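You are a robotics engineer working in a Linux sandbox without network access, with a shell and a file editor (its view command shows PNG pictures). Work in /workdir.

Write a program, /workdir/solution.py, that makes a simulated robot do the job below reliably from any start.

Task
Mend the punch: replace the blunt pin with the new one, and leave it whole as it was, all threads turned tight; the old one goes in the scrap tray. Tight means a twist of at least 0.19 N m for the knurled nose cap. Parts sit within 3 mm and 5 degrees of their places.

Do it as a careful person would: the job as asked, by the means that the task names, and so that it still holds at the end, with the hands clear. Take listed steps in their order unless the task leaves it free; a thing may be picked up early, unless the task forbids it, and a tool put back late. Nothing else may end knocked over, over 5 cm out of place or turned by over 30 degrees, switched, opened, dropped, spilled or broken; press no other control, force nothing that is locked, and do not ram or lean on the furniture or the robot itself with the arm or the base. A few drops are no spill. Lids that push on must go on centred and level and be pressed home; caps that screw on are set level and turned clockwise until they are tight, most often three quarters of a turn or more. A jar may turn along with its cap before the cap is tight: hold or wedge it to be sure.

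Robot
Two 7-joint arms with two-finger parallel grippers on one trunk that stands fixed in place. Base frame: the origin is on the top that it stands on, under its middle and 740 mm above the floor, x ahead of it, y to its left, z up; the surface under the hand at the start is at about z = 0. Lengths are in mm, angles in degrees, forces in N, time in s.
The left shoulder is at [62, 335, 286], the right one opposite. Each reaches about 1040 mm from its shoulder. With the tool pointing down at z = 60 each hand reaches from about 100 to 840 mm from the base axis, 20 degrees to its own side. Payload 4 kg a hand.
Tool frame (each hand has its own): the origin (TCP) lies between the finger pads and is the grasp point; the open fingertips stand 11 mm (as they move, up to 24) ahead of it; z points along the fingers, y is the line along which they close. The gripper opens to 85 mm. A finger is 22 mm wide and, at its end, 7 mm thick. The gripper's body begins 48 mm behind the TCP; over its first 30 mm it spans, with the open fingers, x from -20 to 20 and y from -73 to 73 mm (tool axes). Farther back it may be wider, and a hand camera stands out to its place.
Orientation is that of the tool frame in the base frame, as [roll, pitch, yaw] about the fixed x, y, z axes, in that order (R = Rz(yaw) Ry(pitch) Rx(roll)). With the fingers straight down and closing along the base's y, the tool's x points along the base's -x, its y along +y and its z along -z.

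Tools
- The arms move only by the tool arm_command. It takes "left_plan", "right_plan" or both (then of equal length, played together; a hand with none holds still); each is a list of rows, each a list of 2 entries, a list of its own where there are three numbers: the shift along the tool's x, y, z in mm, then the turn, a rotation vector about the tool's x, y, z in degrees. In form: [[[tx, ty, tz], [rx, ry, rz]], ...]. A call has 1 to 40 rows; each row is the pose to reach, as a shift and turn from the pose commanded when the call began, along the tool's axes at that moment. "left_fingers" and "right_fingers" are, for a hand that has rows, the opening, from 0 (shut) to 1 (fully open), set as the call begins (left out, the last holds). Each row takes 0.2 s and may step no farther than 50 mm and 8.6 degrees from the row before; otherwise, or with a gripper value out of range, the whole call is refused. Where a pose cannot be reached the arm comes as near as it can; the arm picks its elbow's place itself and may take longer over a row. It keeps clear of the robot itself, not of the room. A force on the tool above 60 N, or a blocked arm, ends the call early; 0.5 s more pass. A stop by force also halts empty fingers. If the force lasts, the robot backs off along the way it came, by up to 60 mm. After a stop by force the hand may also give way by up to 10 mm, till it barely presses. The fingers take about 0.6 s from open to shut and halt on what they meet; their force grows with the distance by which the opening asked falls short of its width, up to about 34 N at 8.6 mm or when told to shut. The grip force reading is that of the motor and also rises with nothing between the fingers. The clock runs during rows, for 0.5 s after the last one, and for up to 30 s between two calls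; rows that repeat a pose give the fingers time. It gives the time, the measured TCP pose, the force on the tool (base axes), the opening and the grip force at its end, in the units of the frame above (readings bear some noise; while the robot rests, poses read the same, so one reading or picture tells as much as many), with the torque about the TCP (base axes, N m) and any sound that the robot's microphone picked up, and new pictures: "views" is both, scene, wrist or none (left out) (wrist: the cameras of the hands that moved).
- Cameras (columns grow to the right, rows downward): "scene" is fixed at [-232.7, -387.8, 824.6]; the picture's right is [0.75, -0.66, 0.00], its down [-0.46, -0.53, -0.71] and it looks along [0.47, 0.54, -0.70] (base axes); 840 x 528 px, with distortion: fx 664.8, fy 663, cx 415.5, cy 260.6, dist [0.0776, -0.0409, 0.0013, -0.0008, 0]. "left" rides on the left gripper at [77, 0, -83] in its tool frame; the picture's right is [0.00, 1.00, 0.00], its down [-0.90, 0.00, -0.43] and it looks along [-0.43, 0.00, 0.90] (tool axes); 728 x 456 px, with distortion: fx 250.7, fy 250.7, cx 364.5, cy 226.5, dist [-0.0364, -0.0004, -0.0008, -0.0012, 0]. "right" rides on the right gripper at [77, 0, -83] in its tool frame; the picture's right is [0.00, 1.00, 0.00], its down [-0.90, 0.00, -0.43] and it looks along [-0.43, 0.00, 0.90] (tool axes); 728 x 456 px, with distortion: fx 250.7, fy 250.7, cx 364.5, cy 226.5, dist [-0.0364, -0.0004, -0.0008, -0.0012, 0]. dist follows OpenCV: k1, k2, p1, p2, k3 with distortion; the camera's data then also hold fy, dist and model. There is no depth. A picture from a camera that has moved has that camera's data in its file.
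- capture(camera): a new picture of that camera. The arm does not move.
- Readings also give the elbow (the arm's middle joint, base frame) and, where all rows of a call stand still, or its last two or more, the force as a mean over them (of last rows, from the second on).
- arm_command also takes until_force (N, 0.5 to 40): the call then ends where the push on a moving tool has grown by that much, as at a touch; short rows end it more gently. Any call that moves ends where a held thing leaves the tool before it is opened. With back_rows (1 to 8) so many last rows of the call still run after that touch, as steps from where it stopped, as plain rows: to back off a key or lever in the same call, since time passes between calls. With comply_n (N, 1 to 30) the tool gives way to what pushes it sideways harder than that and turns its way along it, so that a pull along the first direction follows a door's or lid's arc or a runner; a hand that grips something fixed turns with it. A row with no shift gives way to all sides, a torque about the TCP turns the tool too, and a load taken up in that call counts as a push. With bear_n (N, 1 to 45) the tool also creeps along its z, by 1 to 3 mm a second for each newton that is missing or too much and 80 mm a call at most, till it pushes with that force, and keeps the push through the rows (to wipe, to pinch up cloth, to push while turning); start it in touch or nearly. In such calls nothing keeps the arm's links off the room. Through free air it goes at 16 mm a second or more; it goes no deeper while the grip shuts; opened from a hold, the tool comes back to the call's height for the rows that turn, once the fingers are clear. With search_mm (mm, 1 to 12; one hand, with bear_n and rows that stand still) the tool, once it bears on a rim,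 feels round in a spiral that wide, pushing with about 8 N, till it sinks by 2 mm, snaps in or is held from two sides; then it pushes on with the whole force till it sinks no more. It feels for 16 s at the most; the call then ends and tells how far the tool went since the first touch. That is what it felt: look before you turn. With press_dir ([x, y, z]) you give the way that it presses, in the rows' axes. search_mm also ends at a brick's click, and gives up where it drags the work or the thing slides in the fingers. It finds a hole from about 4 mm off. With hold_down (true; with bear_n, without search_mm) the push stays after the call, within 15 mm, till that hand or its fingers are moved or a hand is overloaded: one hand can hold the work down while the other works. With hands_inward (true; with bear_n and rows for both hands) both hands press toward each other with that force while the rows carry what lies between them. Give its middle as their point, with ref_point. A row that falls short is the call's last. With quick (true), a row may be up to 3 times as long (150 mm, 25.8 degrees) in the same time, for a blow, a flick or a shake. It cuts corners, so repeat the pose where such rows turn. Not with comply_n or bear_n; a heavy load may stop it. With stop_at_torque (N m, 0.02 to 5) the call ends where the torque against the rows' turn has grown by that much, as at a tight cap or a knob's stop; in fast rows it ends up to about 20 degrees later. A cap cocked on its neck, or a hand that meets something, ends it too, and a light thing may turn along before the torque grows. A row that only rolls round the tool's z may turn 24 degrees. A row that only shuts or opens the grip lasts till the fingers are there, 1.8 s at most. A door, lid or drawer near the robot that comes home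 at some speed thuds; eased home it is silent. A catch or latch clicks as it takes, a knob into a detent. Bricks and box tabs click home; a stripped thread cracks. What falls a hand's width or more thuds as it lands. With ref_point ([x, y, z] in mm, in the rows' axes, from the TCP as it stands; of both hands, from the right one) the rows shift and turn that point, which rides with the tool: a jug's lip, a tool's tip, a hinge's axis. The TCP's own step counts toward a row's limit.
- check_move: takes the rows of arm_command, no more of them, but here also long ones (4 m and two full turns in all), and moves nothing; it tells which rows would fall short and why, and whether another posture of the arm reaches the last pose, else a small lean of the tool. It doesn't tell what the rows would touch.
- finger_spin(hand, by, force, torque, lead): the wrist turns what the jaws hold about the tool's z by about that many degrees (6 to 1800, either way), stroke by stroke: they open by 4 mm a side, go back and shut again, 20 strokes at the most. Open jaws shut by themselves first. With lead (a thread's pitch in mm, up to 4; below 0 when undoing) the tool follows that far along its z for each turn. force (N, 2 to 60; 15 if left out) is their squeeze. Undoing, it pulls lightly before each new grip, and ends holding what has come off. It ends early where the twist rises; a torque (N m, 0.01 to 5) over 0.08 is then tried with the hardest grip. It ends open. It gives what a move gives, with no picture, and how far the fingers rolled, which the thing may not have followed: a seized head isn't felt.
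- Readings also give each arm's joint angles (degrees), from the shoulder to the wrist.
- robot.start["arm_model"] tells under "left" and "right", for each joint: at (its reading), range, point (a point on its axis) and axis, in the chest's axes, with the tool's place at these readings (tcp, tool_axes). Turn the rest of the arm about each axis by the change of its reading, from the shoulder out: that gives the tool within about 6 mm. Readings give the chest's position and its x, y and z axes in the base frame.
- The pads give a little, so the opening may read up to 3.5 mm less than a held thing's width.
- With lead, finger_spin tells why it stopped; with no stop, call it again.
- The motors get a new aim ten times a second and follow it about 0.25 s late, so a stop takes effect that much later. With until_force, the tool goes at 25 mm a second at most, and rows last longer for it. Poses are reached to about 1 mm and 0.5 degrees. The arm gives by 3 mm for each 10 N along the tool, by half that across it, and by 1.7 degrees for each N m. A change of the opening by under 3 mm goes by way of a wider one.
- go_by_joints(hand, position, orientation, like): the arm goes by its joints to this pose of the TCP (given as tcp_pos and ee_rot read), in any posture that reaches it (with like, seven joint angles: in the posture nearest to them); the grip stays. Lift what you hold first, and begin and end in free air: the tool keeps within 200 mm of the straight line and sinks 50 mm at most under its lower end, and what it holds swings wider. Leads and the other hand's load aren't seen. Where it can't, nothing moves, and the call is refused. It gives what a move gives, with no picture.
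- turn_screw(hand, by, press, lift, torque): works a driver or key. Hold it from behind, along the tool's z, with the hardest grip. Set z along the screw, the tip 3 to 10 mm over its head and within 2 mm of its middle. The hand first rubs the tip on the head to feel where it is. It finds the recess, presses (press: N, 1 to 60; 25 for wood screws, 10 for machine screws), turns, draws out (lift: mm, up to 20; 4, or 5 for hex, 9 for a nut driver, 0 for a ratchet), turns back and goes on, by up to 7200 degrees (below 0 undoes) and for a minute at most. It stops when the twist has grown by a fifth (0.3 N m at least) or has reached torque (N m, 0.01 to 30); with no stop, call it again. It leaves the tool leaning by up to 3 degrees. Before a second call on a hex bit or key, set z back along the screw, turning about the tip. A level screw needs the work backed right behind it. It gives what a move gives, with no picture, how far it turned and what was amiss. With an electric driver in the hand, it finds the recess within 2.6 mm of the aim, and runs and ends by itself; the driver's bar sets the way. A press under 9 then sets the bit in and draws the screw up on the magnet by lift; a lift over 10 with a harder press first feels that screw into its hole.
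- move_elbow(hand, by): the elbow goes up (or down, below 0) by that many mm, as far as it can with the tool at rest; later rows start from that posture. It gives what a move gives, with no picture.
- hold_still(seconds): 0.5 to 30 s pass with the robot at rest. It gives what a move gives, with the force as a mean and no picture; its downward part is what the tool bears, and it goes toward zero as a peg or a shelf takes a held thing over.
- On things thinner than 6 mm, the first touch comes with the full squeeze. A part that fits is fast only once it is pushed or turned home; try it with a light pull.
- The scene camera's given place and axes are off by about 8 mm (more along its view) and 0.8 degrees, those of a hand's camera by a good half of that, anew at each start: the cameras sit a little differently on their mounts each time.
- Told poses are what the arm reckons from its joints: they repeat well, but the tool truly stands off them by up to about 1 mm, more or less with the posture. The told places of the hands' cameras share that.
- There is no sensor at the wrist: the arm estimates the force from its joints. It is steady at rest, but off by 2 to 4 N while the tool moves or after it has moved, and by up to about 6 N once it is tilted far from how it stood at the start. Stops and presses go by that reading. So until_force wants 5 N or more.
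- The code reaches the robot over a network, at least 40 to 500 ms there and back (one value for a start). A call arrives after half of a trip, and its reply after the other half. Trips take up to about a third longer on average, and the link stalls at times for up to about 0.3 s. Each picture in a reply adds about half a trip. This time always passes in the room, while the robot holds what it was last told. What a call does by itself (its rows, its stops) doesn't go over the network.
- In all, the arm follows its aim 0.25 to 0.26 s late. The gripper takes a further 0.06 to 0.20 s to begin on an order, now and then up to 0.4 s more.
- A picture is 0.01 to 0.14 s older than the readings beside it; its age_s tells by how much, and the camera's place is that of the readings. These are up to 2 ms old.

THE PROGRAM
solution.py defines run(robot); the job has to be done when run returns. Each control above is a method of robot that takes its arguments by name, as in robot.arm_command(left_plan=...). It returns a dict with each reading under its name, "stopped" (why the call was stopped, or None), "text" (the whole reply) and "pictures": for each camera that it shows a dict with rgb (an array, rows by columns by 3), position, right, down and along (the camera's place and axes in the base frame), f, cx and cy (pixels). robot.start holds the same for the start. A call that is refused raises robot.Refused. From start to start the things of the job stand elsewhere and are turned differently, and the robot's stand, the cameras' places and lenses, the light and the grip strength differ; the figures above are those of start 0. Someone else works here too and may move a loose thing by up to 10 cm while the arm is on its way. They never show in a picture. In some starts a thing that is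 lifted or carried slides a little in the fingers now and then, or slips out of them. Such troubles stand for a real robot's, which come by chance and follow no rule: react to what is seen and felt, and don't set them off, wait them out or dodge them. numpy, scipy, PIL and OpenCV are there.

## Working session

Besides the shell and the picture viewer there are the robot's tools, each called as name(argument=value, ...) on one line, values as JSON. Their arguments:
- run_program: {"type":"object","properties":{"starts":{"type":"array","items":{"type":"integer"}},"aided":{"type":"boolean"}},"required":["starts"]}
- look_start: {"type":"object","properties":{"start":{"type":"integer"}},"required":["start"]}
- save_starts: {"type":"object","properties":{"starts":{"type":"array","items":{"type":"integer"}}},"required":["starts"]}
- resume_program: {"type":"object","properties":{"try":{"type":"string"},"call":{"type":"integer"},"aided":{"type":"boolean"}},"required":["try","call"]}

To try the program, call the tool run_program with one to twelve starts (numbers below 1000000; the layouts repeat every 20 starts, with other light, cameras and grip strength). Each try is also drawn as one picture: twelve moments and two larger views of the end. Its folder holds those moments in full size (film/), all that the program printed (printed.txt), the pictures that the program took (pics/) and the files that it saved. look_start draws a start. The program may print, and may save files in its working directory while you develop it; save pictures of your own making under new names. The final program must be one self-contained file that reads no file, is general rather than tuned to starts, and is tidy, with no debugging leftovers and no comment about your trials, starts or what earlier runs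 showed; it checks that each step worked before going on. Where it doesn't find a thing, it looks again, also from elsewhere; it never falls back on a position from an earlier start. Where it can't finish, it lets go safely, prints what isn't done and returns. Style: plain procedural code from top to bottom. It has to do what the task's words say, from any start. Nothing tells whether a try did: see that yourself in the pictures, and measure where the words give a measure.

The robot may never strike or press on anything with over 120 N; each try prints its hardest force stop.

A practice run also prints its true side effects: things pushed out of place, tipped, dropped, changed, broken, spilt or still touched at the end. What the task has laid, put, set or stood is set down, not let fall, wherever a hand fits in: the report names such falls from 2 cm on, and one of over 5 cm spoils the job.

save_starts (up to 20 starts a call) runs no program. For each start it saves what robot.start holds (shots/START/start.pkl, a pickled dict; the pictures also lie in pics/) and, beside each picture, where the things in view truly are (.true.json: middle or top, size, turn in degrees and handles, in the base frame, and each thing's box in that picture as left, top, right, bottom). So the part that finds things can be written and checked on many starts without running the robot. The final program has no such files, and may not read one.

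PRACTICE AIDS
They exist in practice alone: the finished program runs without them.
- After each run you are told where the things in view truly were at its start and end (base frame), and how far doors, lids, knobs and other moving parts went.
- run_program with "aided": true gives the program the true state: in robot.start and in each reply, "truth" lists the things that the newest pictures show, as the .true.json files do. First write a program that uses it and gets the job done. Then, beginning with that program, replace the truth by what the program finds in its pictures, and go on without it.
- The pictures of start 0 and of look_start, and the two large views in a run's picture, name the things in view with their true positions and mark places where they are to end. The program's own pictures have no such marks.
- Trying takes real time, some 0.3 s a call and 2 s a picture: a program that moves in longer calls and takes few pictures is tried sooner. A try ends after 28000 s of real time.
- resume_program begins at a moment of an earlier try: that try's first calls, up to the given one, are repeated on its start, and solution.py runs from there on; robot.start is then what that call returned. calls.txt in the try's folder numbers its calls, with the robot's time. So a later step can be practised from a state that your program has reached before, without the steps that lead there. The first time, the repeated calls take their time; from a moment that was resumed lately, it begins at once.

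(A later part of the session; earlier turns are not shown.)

```bash
cd /workdir && ls && cat core.py && cat tmp/e4.py && ls runs tmp
```

```text
core.py
lib0.py
lib1.py
pics
runs
shots
solution.py
start0
tmp
import math

import cv2
import numpy as np
from scipy import ndimage, optimize
from scipy.spatial.transform import Rotation

HANDS = ("left", "right")
SIDE = {"left": 1.0, "right": -1.0}
SHOULDER = {"left": np.array([62.0, 335.0, 286.0]), "right": np.array([62.0, -335.0, 286.0])}
UP = np.array([0.0, 0.0, 1.0])

state = {}


def heading(angle):
    return np.array([math.cos(math.radians(angle)), math.sin(math.radians(angle)), 0.0])


def bearing(vector):
    return math.degrees(math.atan2(vector[1], vector[0]))


def wrap(angle):
    return (angle + 180.0) % 360.0 - 180.0


def at(point, height):
    return np.array([point[0], point[1], height], float)


def tool_axes(yaw, lean=0.0):
    upright = np.column_stack([heading(yaw), heading(yaw - 90.0), -UP])
    return upright @ Rotation.from_euler("y", lean, degrees=True).as_matrix()


def measured(hand):
    reply = state["reply"]
    axes = Rotation.from_euler("xyz", reply[hand + "_ee_rot"], degrees=True).as_matrix()
    return np.array(reply[hand + "_tcp_pos"], float), axes


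def yaw_and_lean(axes):
    yaw = bearing(axes[:, 1]) + 90.0
    return wrap(yaw), math.degrees(math.atan2(axes[:, 2] @ heading(yaw), -axes[2, 2]))


def path_rows(hand, position, yaw, lean, step, turn):
    start, axes = state["aim"][hand]
    yaw0, lean0 = yaw_and_lean(axes)
    out0, out1 = bearing(start - SHOULDER[hand]), bearing(position - SHOULDER[hand])
    twist = SIDE[hand] * -state["reply"][hand + "_joint angles"][6]
    spin = wrap(yaw - yaw0)
    spin = min((spin, spin - 360.0, spin + 360.0), key=lambda s: abs(twist + s - wrap(out1 - out0)))
    count = max(1, math.ceil(max(np.linalg.norm(position - start) / step, math.hypot(spin, lean - lean0) / turn)))
    skew = Rotation.from_matrix(tool_axes(yaw0, lean0).T @ axes).as_rotvec()
    poses = []
    for part in np.arange(1, count + 1) / count:
        turned = tool_axes(yaw0 + part * spin, lean0 + part * (lean - lean0)) @ Rotation.from_rotvec(skew * (1 - part)).as_matrix()
        poses.append((start + part * (position - start), turned))
    return poses


def as_rows(hand, poses):
    start, axes = state["aim"][hand]
    return [[(axes.T @ (p - start)).tolist(), Rotation.from_matrix(axes.T @ r).as_rotvec(degrees=True).tolist()] for p, r in poses]


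def move(hand, position=None, yaw=None, lean=None, step=35.0, turn=8.0, wait=0, opening=None, **options):
    start, axes = state["aim"][hand]
    yaw0, lean0 = yaw_and_lean(axes)
    position = start if position is None else np.array(position, float)
    poses = path_rows(hand, position, yaw0 if yaw is None else yaw, lean0 if lean is None else lean, step, turn)
    size = 38 if len(poses) * turn < 170 or yaw is None else int(170 / turn)
    if opening is not None:
        options[hand + "_fingers"] = min(1.0, opening / 85.0)
    for first in range(0, len(poses), size):
        chunk = poses[first:first + size]
        if first + size >= len(poses):
            chunk += chunk[-1:] * wait
        reply = state["reply"] = state["robot"].arm_command(**{hand + "_plan": as_rows(hand, chunk)}, **options)
        real = measured(hand)
        miss = np.linalg.norm(real[0] - chunk[-1][0])
        extra=[l for l in reply['text'].split('\n') if not l.startswith(('left_','right_','chest','clock','left joints','right joints'))]
        print('%.1f'%reply['clock'],hand[0],np.round(position,1),np.round(yaw_and_lean(real[1])),'e',np.round(real[0]-chunk[-1][0],1),'F',reply[hand+'_contact_force'],'Tz',reply[hand+'_wrist_torque'][2],'g',reply[hand+'_finger_gap'],'j',np.round(reply[hand+'_joint angles']).astype(int).tolist(),extra or '',file=open('log.txt','a'))
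        if reply["stopped"] or miss > 6.0 or "bear_n" in options:
            state["aim"][hand] = real
            return False
        state["aim"][hand] = chunk[-1]
    return True
import pickle
def snap(hand,tag):
    r=state['robot'].capture(camera=hand)
    p=dict(r['pictures'][hand]); p.update(tag=tag,hand=hand,tcp=measured(hand),truth=r.get('truth'),gap=state['reply'][hand+'_finger_gap'])
    state['pics'].append(p); return r
def T(name,r):
    for t in r.get('truth',[]):
        if name in t['name'] and 'centre' in t: return t
def run(robot):
    state.update(robot=robot,reply=robot.start,pics=[])
    state['aim']={h:measured(h) for h in HANDS}
    known={}
    def note(r):
        for t in r.get('truth',[]):
            if 'centre' in t: known[t['name']]=t
    note(robot.start)
    for h in HANDS:
        move(h,at(measured(h)[0],max(350,measured(h)[0][2])))
    for h in (HANDS if measured('left')[0][1]+measured('right')[0][1]>0 else HANDS[::-1]):
        s=SIDE[h]
        r=state['reply']=robot.go_by_joints(hand=h,position=[480,s*260,350],orientation=[180,0,0],like=[10,20,0,85,0,75,-10*1])
        state['aim'][h]=measured(h)
    for h in HANDS[::-1]:
        s=SIDE[h]
        note(snap(h,'survey'))
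        move(h,[480,s*20,350],0); note(snap(h,'survey'))
        move(h,[240,s*20,350],0); note(snap(h,'survey'))
        move(h,[280,s*260,350],0); note(snap(h,'survey'))
        if h=='right':
            move(h,[450,s*335,450],0,0)
            move(h,[520,s*335,640],0,60)
    h='left'
    P=np.array(known['knurled nose cap']['centre'],float)
    out=bearing(P)
    move(h,at(P,350),out)
    for yaw,off,z in [(0,0,200),(85,-50,180),(85,10,170),(0,-60,175),(-85,-50,180),(-85,10,170)]:
        move(h,at(P,z)+off*heading(yaw),yaw); note(snap(h,'calib'))
    t=known['scrap tray']; c=np.array(t['centre'],float); d=bearing(c-P); d=round(d/90)*90
    move(h,at(P,200),d)
    move(h,at(c,200)-77*heading(d),d); note(snap(h,'tray'))
    move(h,at(c,140),d,60)
    move(h,at(c,55)-10*heading(d),d,60,until_force=10); snap(h,'tray60')
    move(h,at(c,200),d,60); move(h,at(P,250),0,0)
    pickle.dump(dict(pics=state['pics'],known=known),open('data.pkl','wb'))
runs:
002_start0
003_start0
004_start0
005_start0
006_start0
007_start0
008_start0
009_start0
010_start0
011_start0
012_start11
012_start8
013_start0
013_start1
013_start2
013_start3
013_start4
013_start5
013_start6
013_start7
013_start9
014_start10
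014_start12
014_start13
014_start14
014_start15
014_start16
014_start17
014_start18
014_start19

tmp:
a.py
e1.py
e2.py
e3.py
e4.py
m0.png
m1.png
m2.png
m3.png
m4.png
mont.py
v1.png
v2.png
```

```bash
cd /workdir && cat lib1.py && cat tmp/mont.py && ls runs/013_start0 runs/013_start0/pics | head -80
```

```text
import numpy as np, cv2, math
from scipy.spatial.transform import Rotation as Rot

def rpy(v): return Rot.from_euler('xyz', v, degrees=True).as_matrix()
def down(yaw):
    c,s=math.cos(math.radians(yaw)),math.sin(math.radians(yaw))
    return np.array([[c,s,0],[s,-c,0],[0,0,-1.]])
class S: cmd={}
def init(robot):
    S.robot=robot; S.last=robot.start
    for h in('left','right'): S.cmd[h]=pose(h)
def pose(hand): return np.array(S.last[hand+'_tcp_pos'],float), rpy(S.last[hand+'_ee_rot'])
def rows_to(p0,R0,p1,R1,step=40,ang=8):
    d=R0.T@(np.array(p1,float)-p0); rv=Rot.from_matrix(R0.T@R1).as_rotvec(degrees=True)
    n=max(1,int(math.ceil(max(np.linalg.norm(d)/step,np.linalg.norm(rv)/ang))))
    return [[(d*k/n).tolist(),(rv*k/n).tolist()] for k in range(1,n+1)]
def move(hand,p=None,R=None,step=40,ang=8,fingers=None,hold=0,**kw):
    p0,R0=S.cmd[hand]
    if R is None: R=R0
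    if p is None: p=p0
    p=np.array(p,float)
    rows=rows_to(p0,R0,p,R,step,ang); rows+=[rows[-1]]*hold
    a={hand+'_plan':rows}
    if fingers is not None: a[hand+'_fingers']=fingers
    r=S.last=S.robot.arm_command(**a,**kw)
    pm,Rm=pose(hand)
    S.cmd[hand]=(p,R)
    extra=[l for l in r['text'].split('\n') if not l.startswith(('left_','right_','chest','clock','left joints','right joints'))]
    print('%.1f'%r['clock'],hand,np.round(p,1),'err',np.round(pm-p,1),np.round(Rot.from_matrix(Rm@R.T).as_rotvec(degrees=True),1),'F',r.get(hand+'_mean force',r[hand+'_contact_force']),'T',r[hand+'_wrist_torque'],'gap',r[hand+'_finger_gap'],r[hand+'_grip_force'],extra)
    if r['stopped'] or 'bear_n' in kw or 'comply_n' in kw or np.linalg.norm(pm-p)>5: S.cmd[hand]=(pm,Rm)
    return r
def truth(r):
    for t in r.get('truth',[]):
        if 'leaflet' not in t['name'] and 'tray' not in t['name']: print('     T',t['name'],t.get('centre'),t['size'],t['yaw'],t.get('tilt'),t.get('foot_top_z'))
def brief(r,hand):
    print('\n'.join(l for l in r['text'].split('\n') if not l.startswith('chest') and not l.startswith('right' if hand=='left' else 'left')))
def T(name,r=None):
    for t in (r or S.last).get('truth',[]):
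        if name in t['name']: return t
def tshow(name,r=None):
    t=T(name,r)
    print('     T',name,t and (t.get('centre'),t['yaw'],t.get('tilt'),t.get('foot_top_z')))
def roll(hand,yaw,**kw):
    return move(hand,None,down(yaw),ang=kw.pop('ang',22),**kw)
def roll2(hand,deg,ang=22,hold=0,fingers=None,**kw):
    p0,R0=S.cmd[hand]
    return move(hand,None,R0@Rot.from_rotvec([0,0,deg],degrees=True).as_matrix(),ang=ang,hold=hold,fingers=fingers,**kw)
import sys,cv2,numpy as np
out=sys.argv[1]; cols=int(sys.argv[2]); sc=float(sys.argv[3]); fs=sys.argv[4:]
ims=[]
for f in fs:
    crop=None
    if '@' in f: f,c=f.split('@'); crop=[int(x) for x in c.split(',')]
    im=cv2.imread(f)
    if crop: im=im[crop[1]:crop[3],crop[0]:crop[2]]
    im=cv2.resize(im,None,fx=sc,fy=sc,interpolation=cv2.INTER_CUBIC if sc>1 else cv2.INTER_AREA)
    cv2.putText(im,'/'.join(f.split('/')[1:]).replace('/pics','')[-32:],(3,14),0,0.45,(0,255,0),1)
    ims.append(im)
h=max(i.shape[0] for i in ims); w=max(i.shape[1] for i in ims)
rows=(len(ims)+cols-1)//cols
M=np.zeros((rows*h,cols*w,3),np.uint8)
for k,i in enumerate(ims): M[k//cols*h:k//cols*h+i.shape[0],k%cols*w:k%cols*w+i.shape[1]]=i
cv2.imwrite(out,M)
runs/013_start0:
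calls.txt
data.pkl
film
film.png
log.txt
pics
printed.txt
solution.py

runs/013_start0/pics:
000_left.json
000_left.png
000_right.json
000_right.png
000_scene.json
000_scene.png
007_right.json
007_right.png
009_right.json
009_right.png
012_right.json
012_right.png
014_right.json
014_right.png
018_left.json
018_left.png
021_left.json
021_left.png
023_left.json
023_left.png
026_left.json
026_left.png
029_left.json
029_left.png
032_left.json
032_left.png
034_left.json
034_left.png
037_left.json
037_left.png
039_left.json
039_left.png
041_left.json
041_left.png
045_left.json
045_left.png
049_left.json
049_left.png
```

```bash
cd /workdir && cat > tmp/ld.py <<'EOF'
import pickle,glob,numpy as np,cv2
def load(n):
    f=[g for g in glob.glob('/workdir/runs/01[234]_start%d/data.pkl'%n)][0]
    return pickle.load(open(f,'rb'))
def sheet(ims,cols,out,sc=1.0):
    ims=[cv2.resize(i,None,fx=sc,fy=sc,interpolation=cv2.INTER_CUBIC if sc>1 else cv2.INTER_AREA) if sc!=1 else i for i in ims]
    ims=[np.dstack([i]*3) if i.ndim==2 else i for i in ims]
    h=max(i.shape[0] for i in ims); w=max(i.shape[1] for i in ims)
    rows=(len(ims)+cols-1)//cols
    M=np.zeros((rows*h,cols*w,3),np.uint8)
    for k,i in enumerate(ims): M[k//cols*h:k//cols*h+i.shape[0],k%cols*w:k%cols*w+i.shape[1]]=i
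    cv2.imwrite(out,M[:,:,::-1])
EOF
cat > tmp/a.py <<'EOF'
from ld import *
d=load(3)
print({k:(v if k not in('rgb','truth') else '') for k,v in d['pics'][0].items()})
for k,v in d['known'].items(): print(v)
sheet([p['rgb'] for p in d['pics'][:8]],2,'tmp/m0.png',1.0)
sheet([p['rgb'] for p in d['pics'][8:]],2,'tmp/m1.png',1.0)
EOF
python tmp/a.py
```

```text
{'position': array([ 557.3, -260.9,  432. ]), 'right': array([-0.0014, -1.    , -0.0032]), 'down': array([-9.016e-01, -1.000e-04,  4.325e-01]), 'along': array([-0.4325,  0.0034, -0.9016]), 'f': 250.7, 'cx': 364.5, 'cy': 226.5, 'fy': 250.7, 'dist': array([-0.0364, -0.0004, -0.0008, -0.0012,  0.    ]), 'model': 'radial', 'age_s': 0.04, 'rgb': '', 'tag': 'survey', 'hand': 'right', 'tcp': (array([ 480.3, -259.9,  349.3]), array([[ 0.99999238, -0.00175142, -0.00348759],
       [-0.00174532, -0.99999694,  0.00175142],
       [-0.00349065, -0.00174532, -0.99999238]])), 'truth': '', 'gap': 85.2}
{'name': 'new pin', 'centre': [265.0, -2.0, 40.0], 'size': [21.0, 21.0, 80.0], 'yaw': 69.0, 'tilt': 0, 'foot_top_z': [0.0, 80.0]}
{'name': 'knurled nose cap', 'centre': [253.0, -70.0, 94.0], 'size': [37.0, 37.0, 58.0], 'yaw': -90.0, 'tilt': 0, 'foot_top_z': [65.0, 123.0]}
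{'name': 'blunt pin', 'centre': [253.0, -70.0, 97.0], 'size': [21.0, 21.0, 79.0], 'yaw': -90.0, 'tilt': 0, 'foot_top_z': [57.0, 136.0]}
{'name': 'marking punch leaflet', 'centre': [558.0, -35.0, 133.0], 'size': [420.0, 193.0, 265.0], 'yaw': -97.0, 'tilt': 0, 'foot_top_z': [0.0, 265.0]}
{'name': 'scrap tray', 'centre': [278.0, -310.0, 14.0], 'size': [130.0, 100.0, 28.0], 'yaw': -90.0, 'tilt': 0, 'foot_top_z': [0.0, 28.0]}
```

View /workdir/tmp/m0.png

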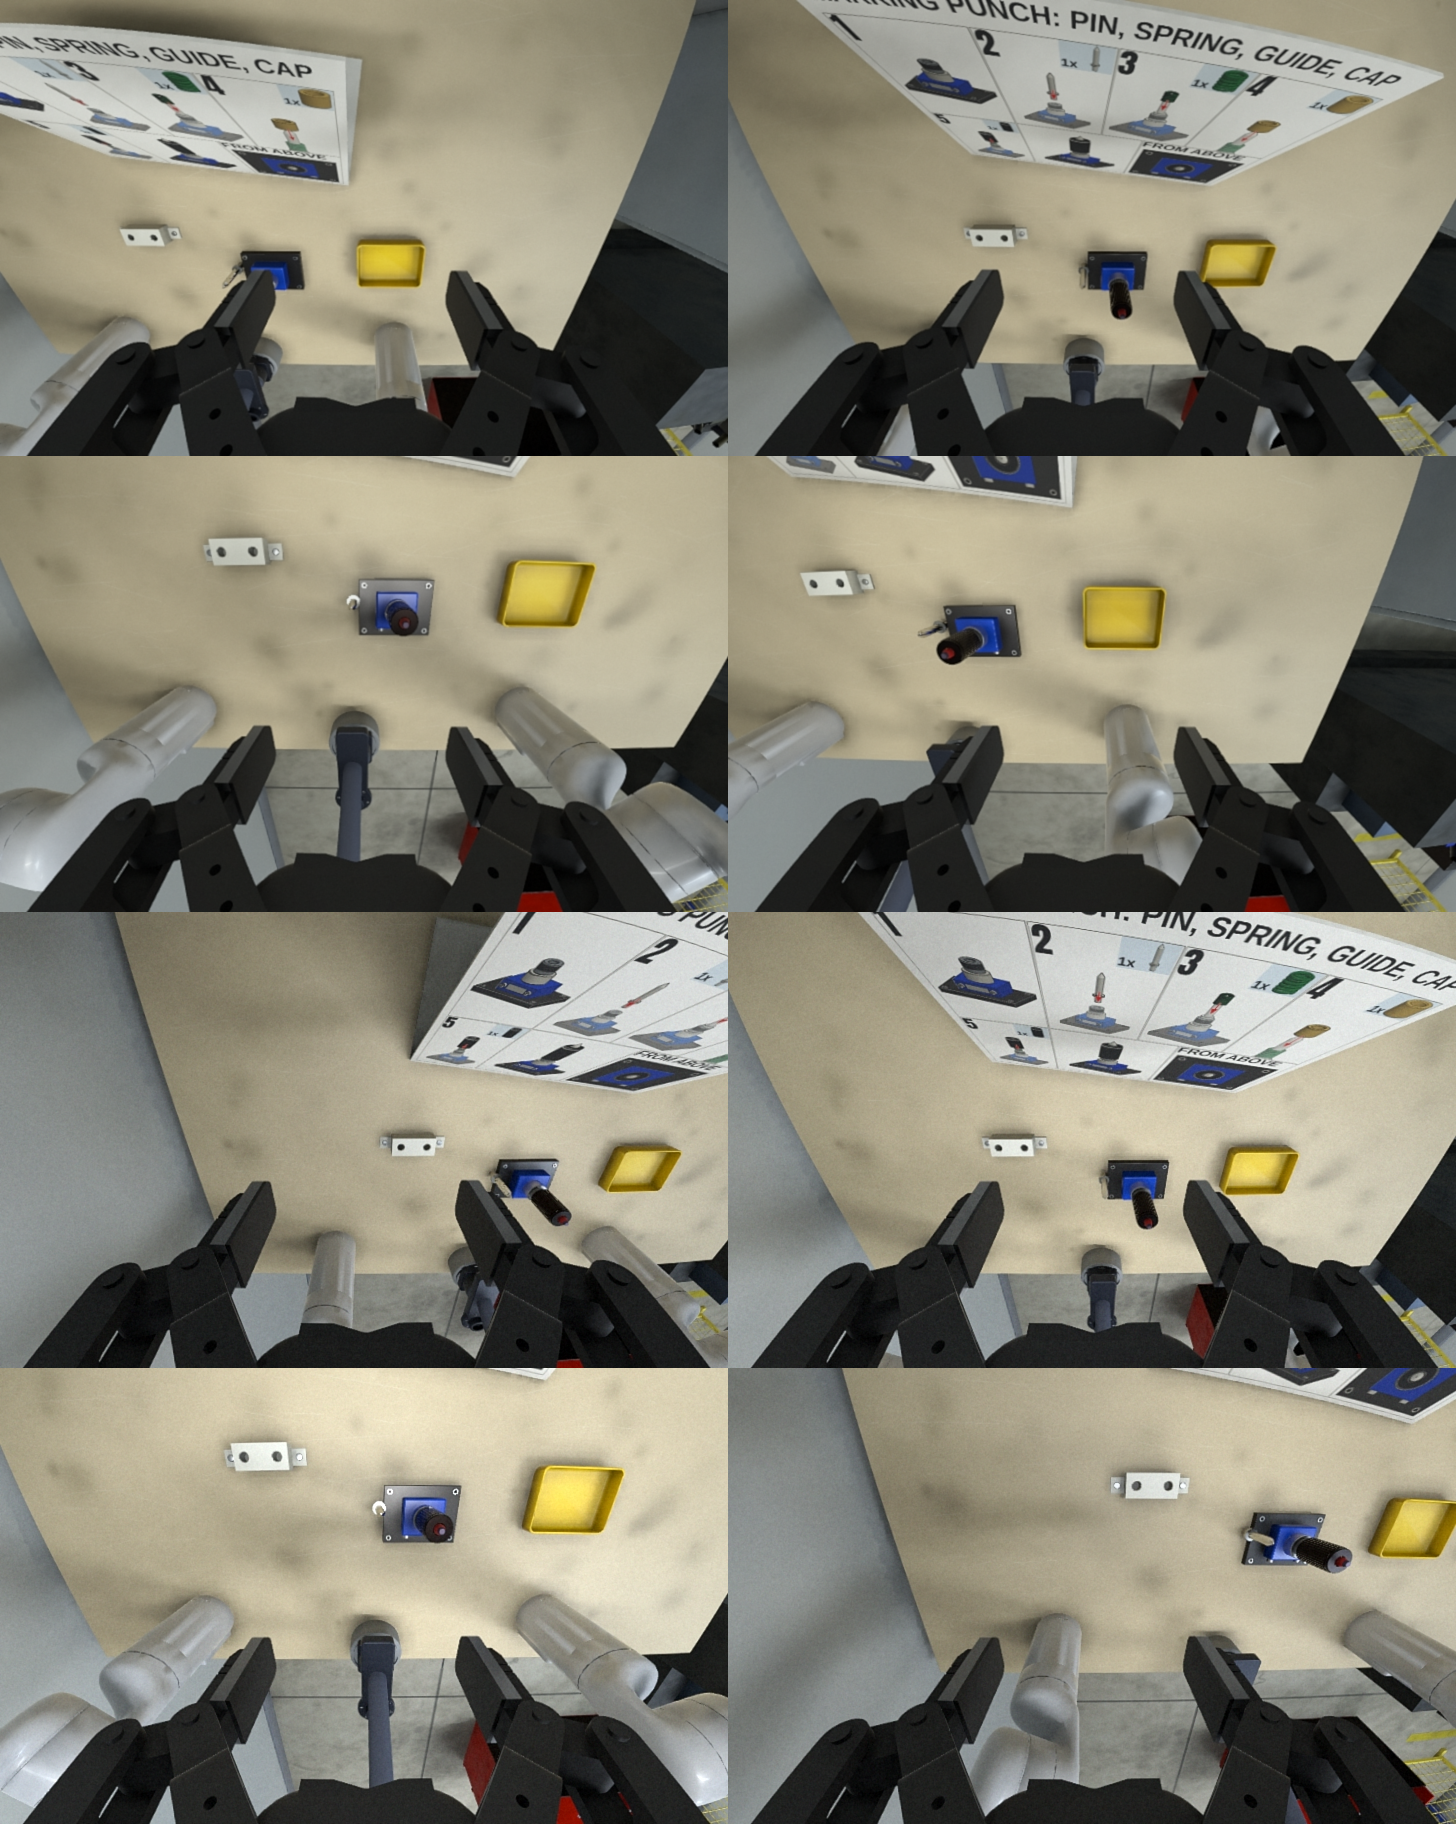

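View /workdir/tmp/m1.png

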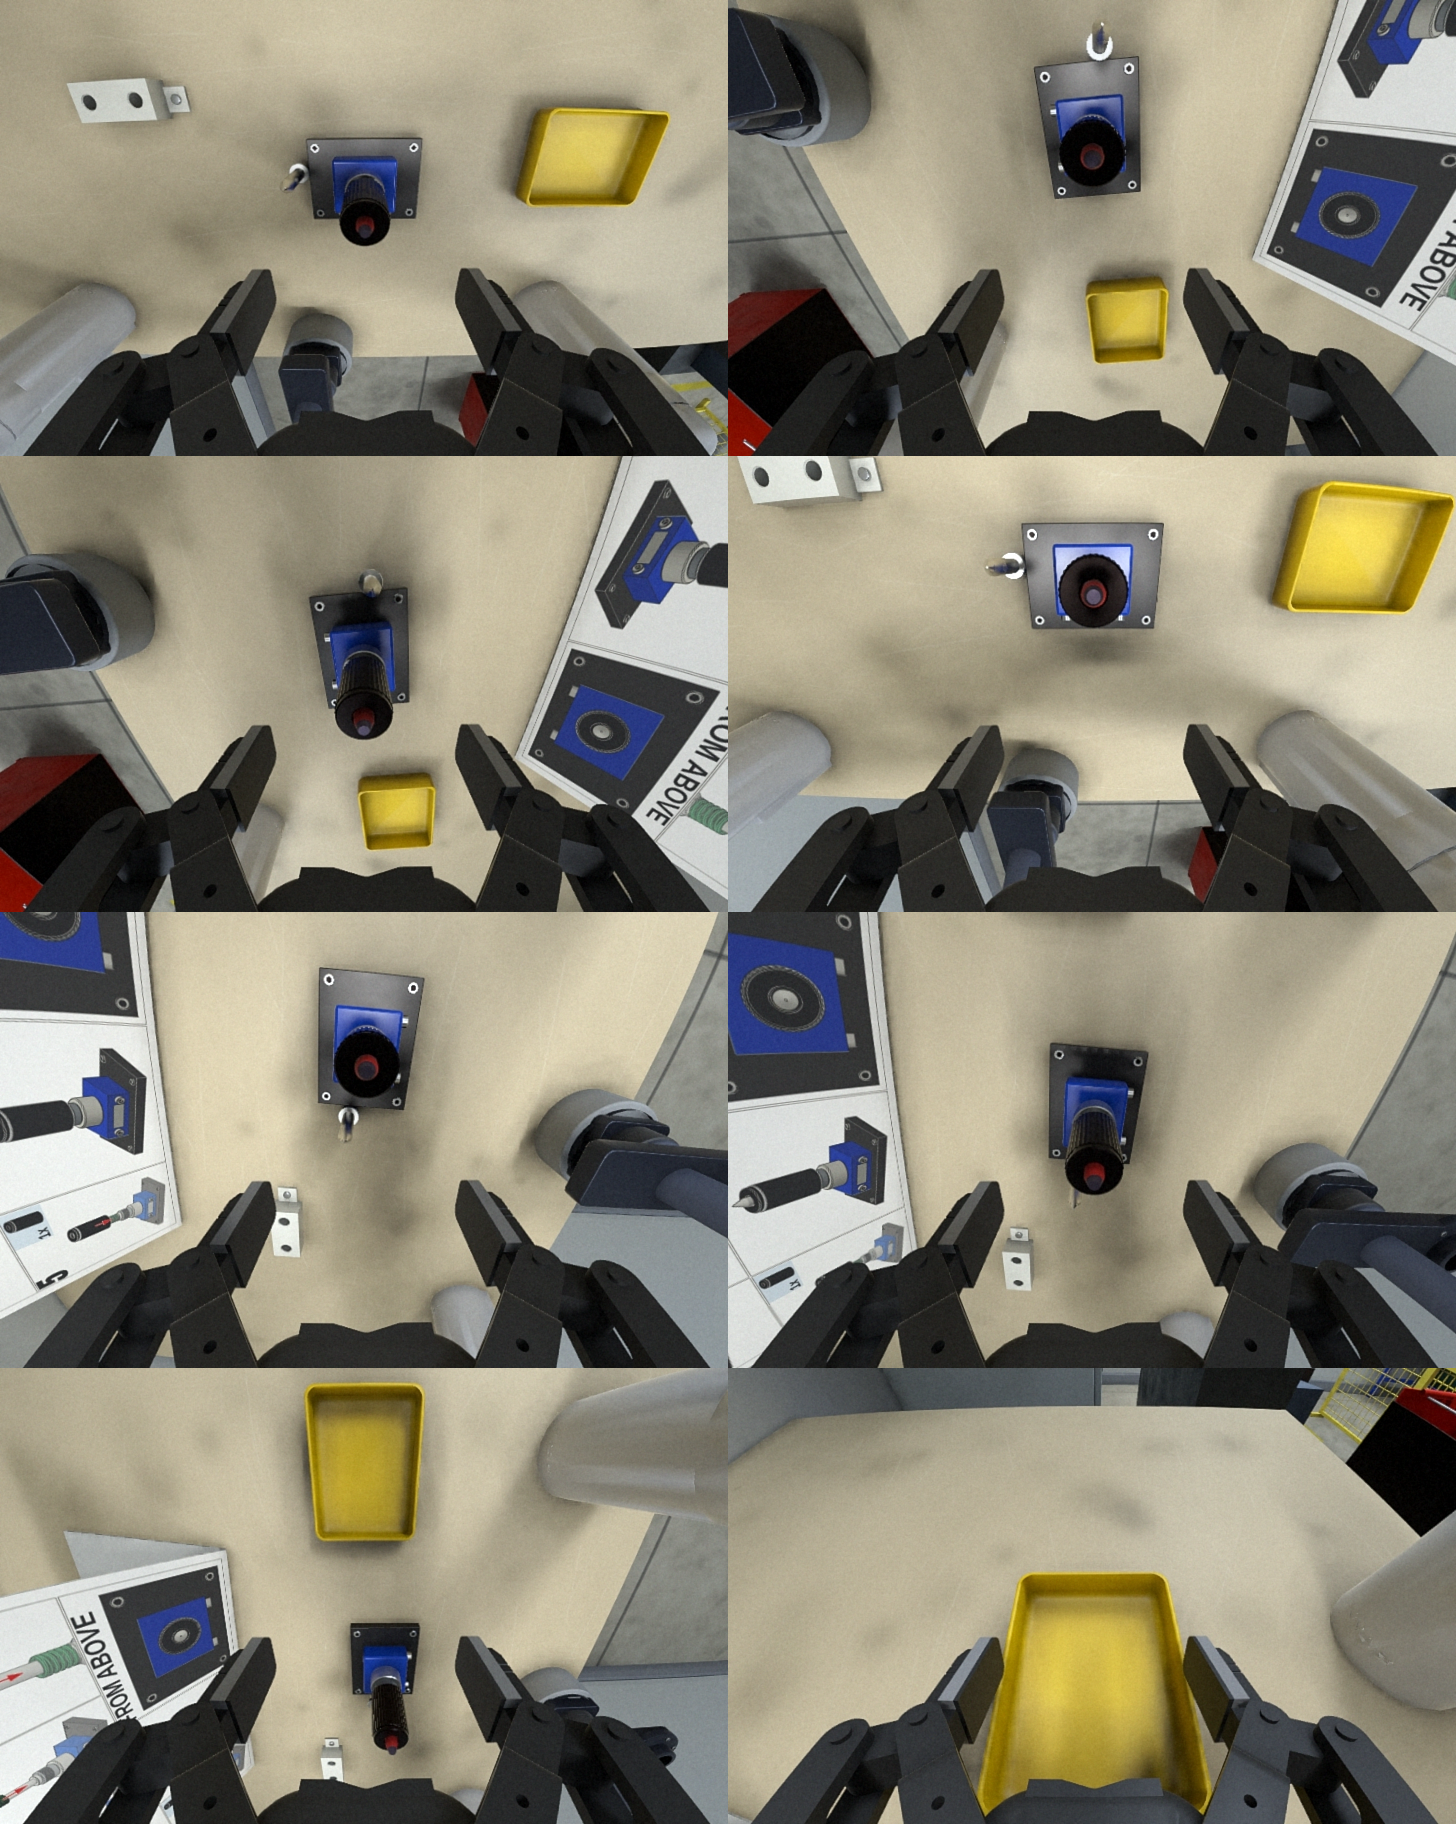

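```bash
cd /workdir && cat > geo.py <<'EOF'
def project(view, points):
    """Pixels of base-frame points; those behind or far beside the camera land outside the picture."""
    local = (np.asarray(points, float) - view["position"]) @ view["axes"]
    depth = np.maximum(local[..., 2], 1e-3)
    x, y = local[..., 0] / depth, local[..., 1] / depth
    k1, k2, p1, p2 = view["dist"][:4]
    square = np.minimum(x * x + y * y, 4.5)
    radial = 1.0 + square * (k1 + k2 * square)
    x, y = np.clip(x, -3.0, 3.0), np.clip(y, -3.0, 3.0)
    column = x * radial + 2 * p1 * x * y + p2 * (square + 2 * x * x)
    row = y * radial + 2 * p2 * x * y + p1 * (square + 2 * y * y)
    pixels = np.stack([view["f"] * column + view["cx"], view["fy"] * row + view["cy"]], -1)
    return np.where(local[..., 2:] > 5.0, pixels, -1000.0)


def sample(image, pixels):
    """Values of an image at an array of pixels, zero outside it."""
    flat = pixels.reshape(-1, 2).astype(np.float32)
    padded = np.zeros((-(-len(flat) // 1024) * 1024, 2), np.float32)
    padded[:len(flat)] = flat
    values = cv2.remap(image, padded.reshape(-1, 1024, 2), None, cv2.INTER_LINEAR)
    return values.reshape((-1,) + image.shape[2:])[:len(flat)].reshape(pixels.shape[:-1] + image.shape[2:])


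def grid(centre, half, pitch, height):
    """A level square of points round a centre, indexed by x, then y."""
    steps = np.arange(-half, half + pitch / 2, pitch)
    x, y = np.meshgrid(centre[0] + steps, centre[1] + steps, indexing="ij")
    return np.dstack([x, y, np.full(x.shape, float(height))])
EOF
cat >> tmp/ld.py <<'EOF'
exec(open('/workdir/core.py').read()); exec(open('/workdir/geo.py').read())
def raw(p):
    v=dict(p); v['axes']=np.column_stack([p['right'],p['down'],p['along']]); return v
def crop(im,c,r):
    return cv2.getRectSubPix(im,(2*r,2*r),(float(c[0]),float(c[1])))
EOF
cat > tmp/a.py <<'EOF'
from ld import *
ims=[]
for n in range(0,20):
    d=load(n); c=np.array(d['known']['new pin']['centre'],float)
    print(n,c,d['known']['knurled nose cap']['centre'],d['known']['scrap tray']['centre'],d['known']['marking punch leaflet']['centre'],d['known']['marking punch leaflet']['yaw'])
    for p in d['pics'][:8]:
        v=raw(p); ims.append(crop(v['rgb'],project(v,c),24))
sheet(ims,16,'tmp/m0.png',2.0)
EOF
python tmp/a.py
```

```text
0 [112.  82.  40.] [203.0, 80.0, 94.0] [228.0, -160.0, 14.0] [528.0, 160.0, 133.0] -96.0
1 [188. -89.  40.] [153.0, -20.0, 94.0] [178.0, -260.0, 14.0] [494.0, -79.0, 133.0] -92.0
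2 [256. 208.  40.] [203.0, -20.0, 94.0] [228.0, -260.0, 14.0] [617.0, 113.0, 133.0] -85.0
3 [265.  -2.  40.] [253.0, -70.0, 94.0] [278.0, -310.0, 14.0] [558.0, -35.0, 133.0] -97.0
4 [150.  95.  40.] [203.0, 130.0, 94.0] [228.0, -110.0, 14.0] [581.0, 144.0, 133.0] -94.0
5 [ 94. 125.  40.] [203.0, 130.0, 94.0] [228.0, -110.0, 14.0] [570.0, 29.0, 133.0] -85.0
6 [155.  12.  40.] [203.0, 80.0, 94.0] [228.0, -160.0, 14.0] [557.0, -52.0, 133.0] -70.0
7 [286. 201.  40.] [203.0, 130.0, 94.0] [228.0, -110.0, 14.0] [555.0, 198.0, 133.0] -107.0
8 [220.  51.  40.] [153.0, -70.0, 94.0] [178.0, -310.0, 14.0] [488.0, 10.0, 133.0] -104.0
9 [145.  19.  40.] [253.0, -20.0, 94.0] [278.0, -260.0, 14.0] [528.0, -105.0, 133.0] -106.0
10 [227. -87.  40.] [153.0, -70.0, 94.0] [178.0, -310.0, 14.0] [514.0, 45.0, 133.0] -93.0
11 [482.  -3.  40.] [470.0, -97.0, 94.0] [710.0, -72.0, 14.0] [452.0, 187.0, 133.0] -8.0
12 [ 82. -20.  40.] [203.0, 30.0, 94.0] [228.0, -210.0, 14.0] [534.0, -21.0, 133.0] -92.0
13 [215. 133.  40.] [203.0, 30.0, 94.0] [228.0, -210.0, 14.0] [506.0, -81.0, 133.0] -84.0
14 [115.  26.  40.] [203.0, 30.0, 94.0] [228.0, -210.0, 14.0] [576.0, 49.0, 133.0] -79.0
15 [208. 136.  40.] [253.0, -20.0, 94.0] [278.0, -260.0, 14.0] [581.0, 3.0, 133.0] -93.0
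16 [269. 168.  40.] [203.0, 80.0, 94.0] [228.0, -160.0, 14.0] [467.0, -39.0, 133.0] -99.0
17 [237.  -1.  40.] [253.0, -70.0, 94.0] [278.0, -310.0, 14.0] [568.0, -26.0, 133.0] -75.0
18 [244. 145.  40.] [203.0, 30.0, 94.0] [228.0, -210.0, 14.0] [490.0, 60.0, 133.0] -101.0
19 [222. 235.   9.] [203.0, -70.0, 94.0] [228.0, -310.0, 14.0] [551.0, -209.0, 133.0] -81.0
```

View /workdir/tmp/m0.png

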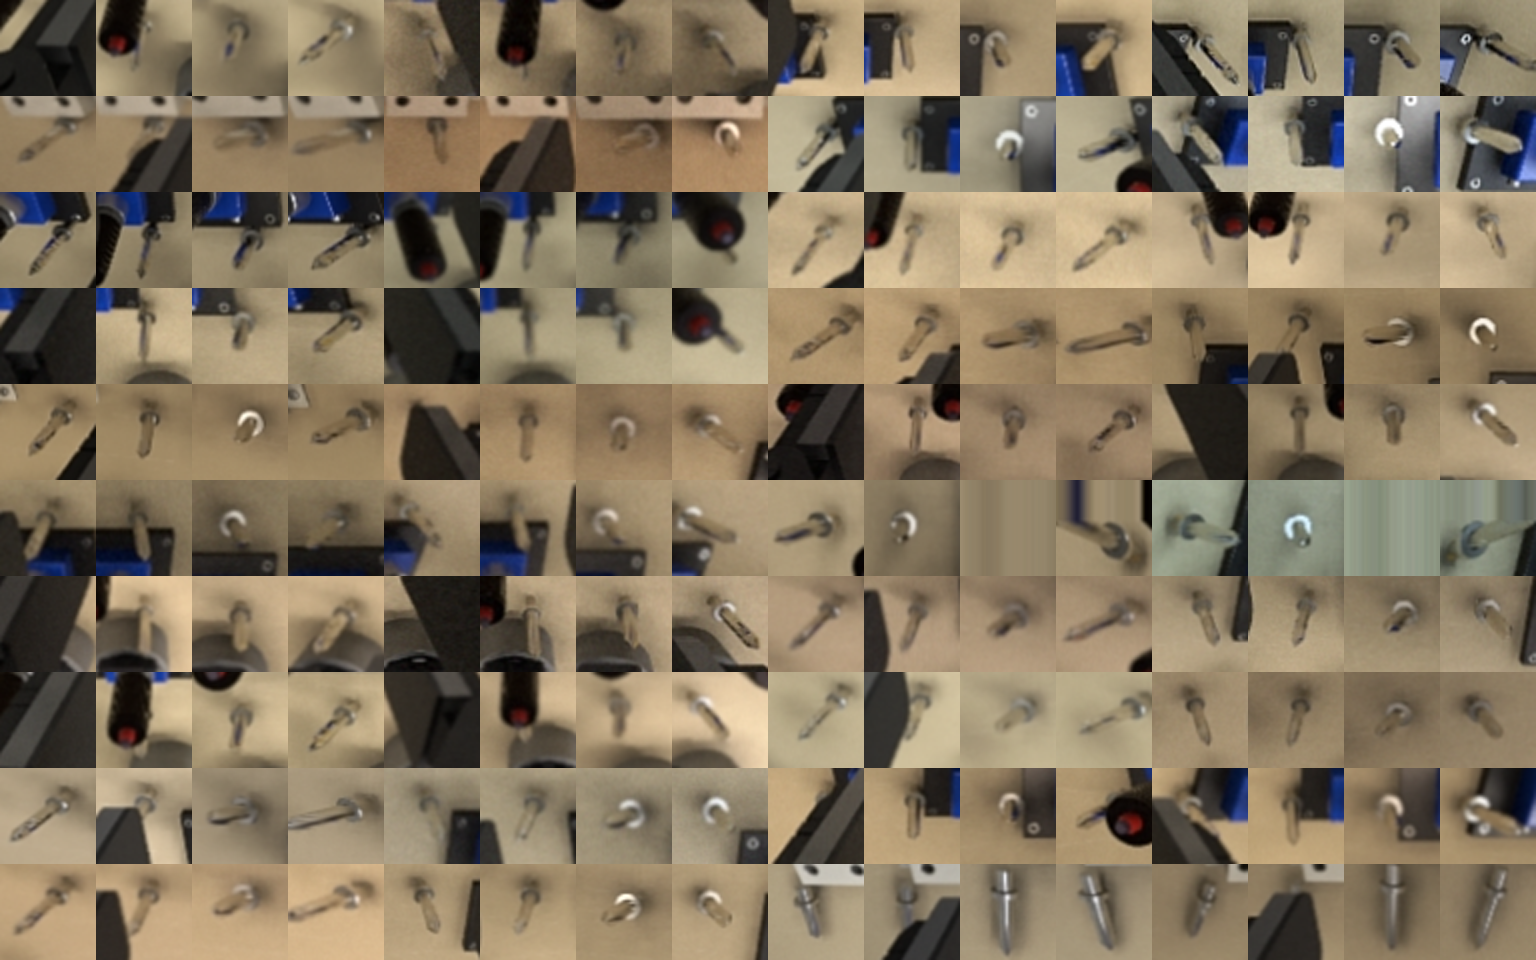

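```bash
cd /workdir && cat > tmp/a.py <<'EOF'
from ld import *
ims=[]
for n in (0,2,6,11,17):
    d=load(n); c=np.array(d['known']['knurled nose cap']['centre'],float)
    for p in d['pics'][8:14]:
        v=raw(p); ims.append(sample(v['rgb'],project(v,grid(c,70,0.55,10))))
sheet(ims,6,'tmp/m0.png',1.0)
EOF
python tmp/a.py
```

```text
(no output)
```

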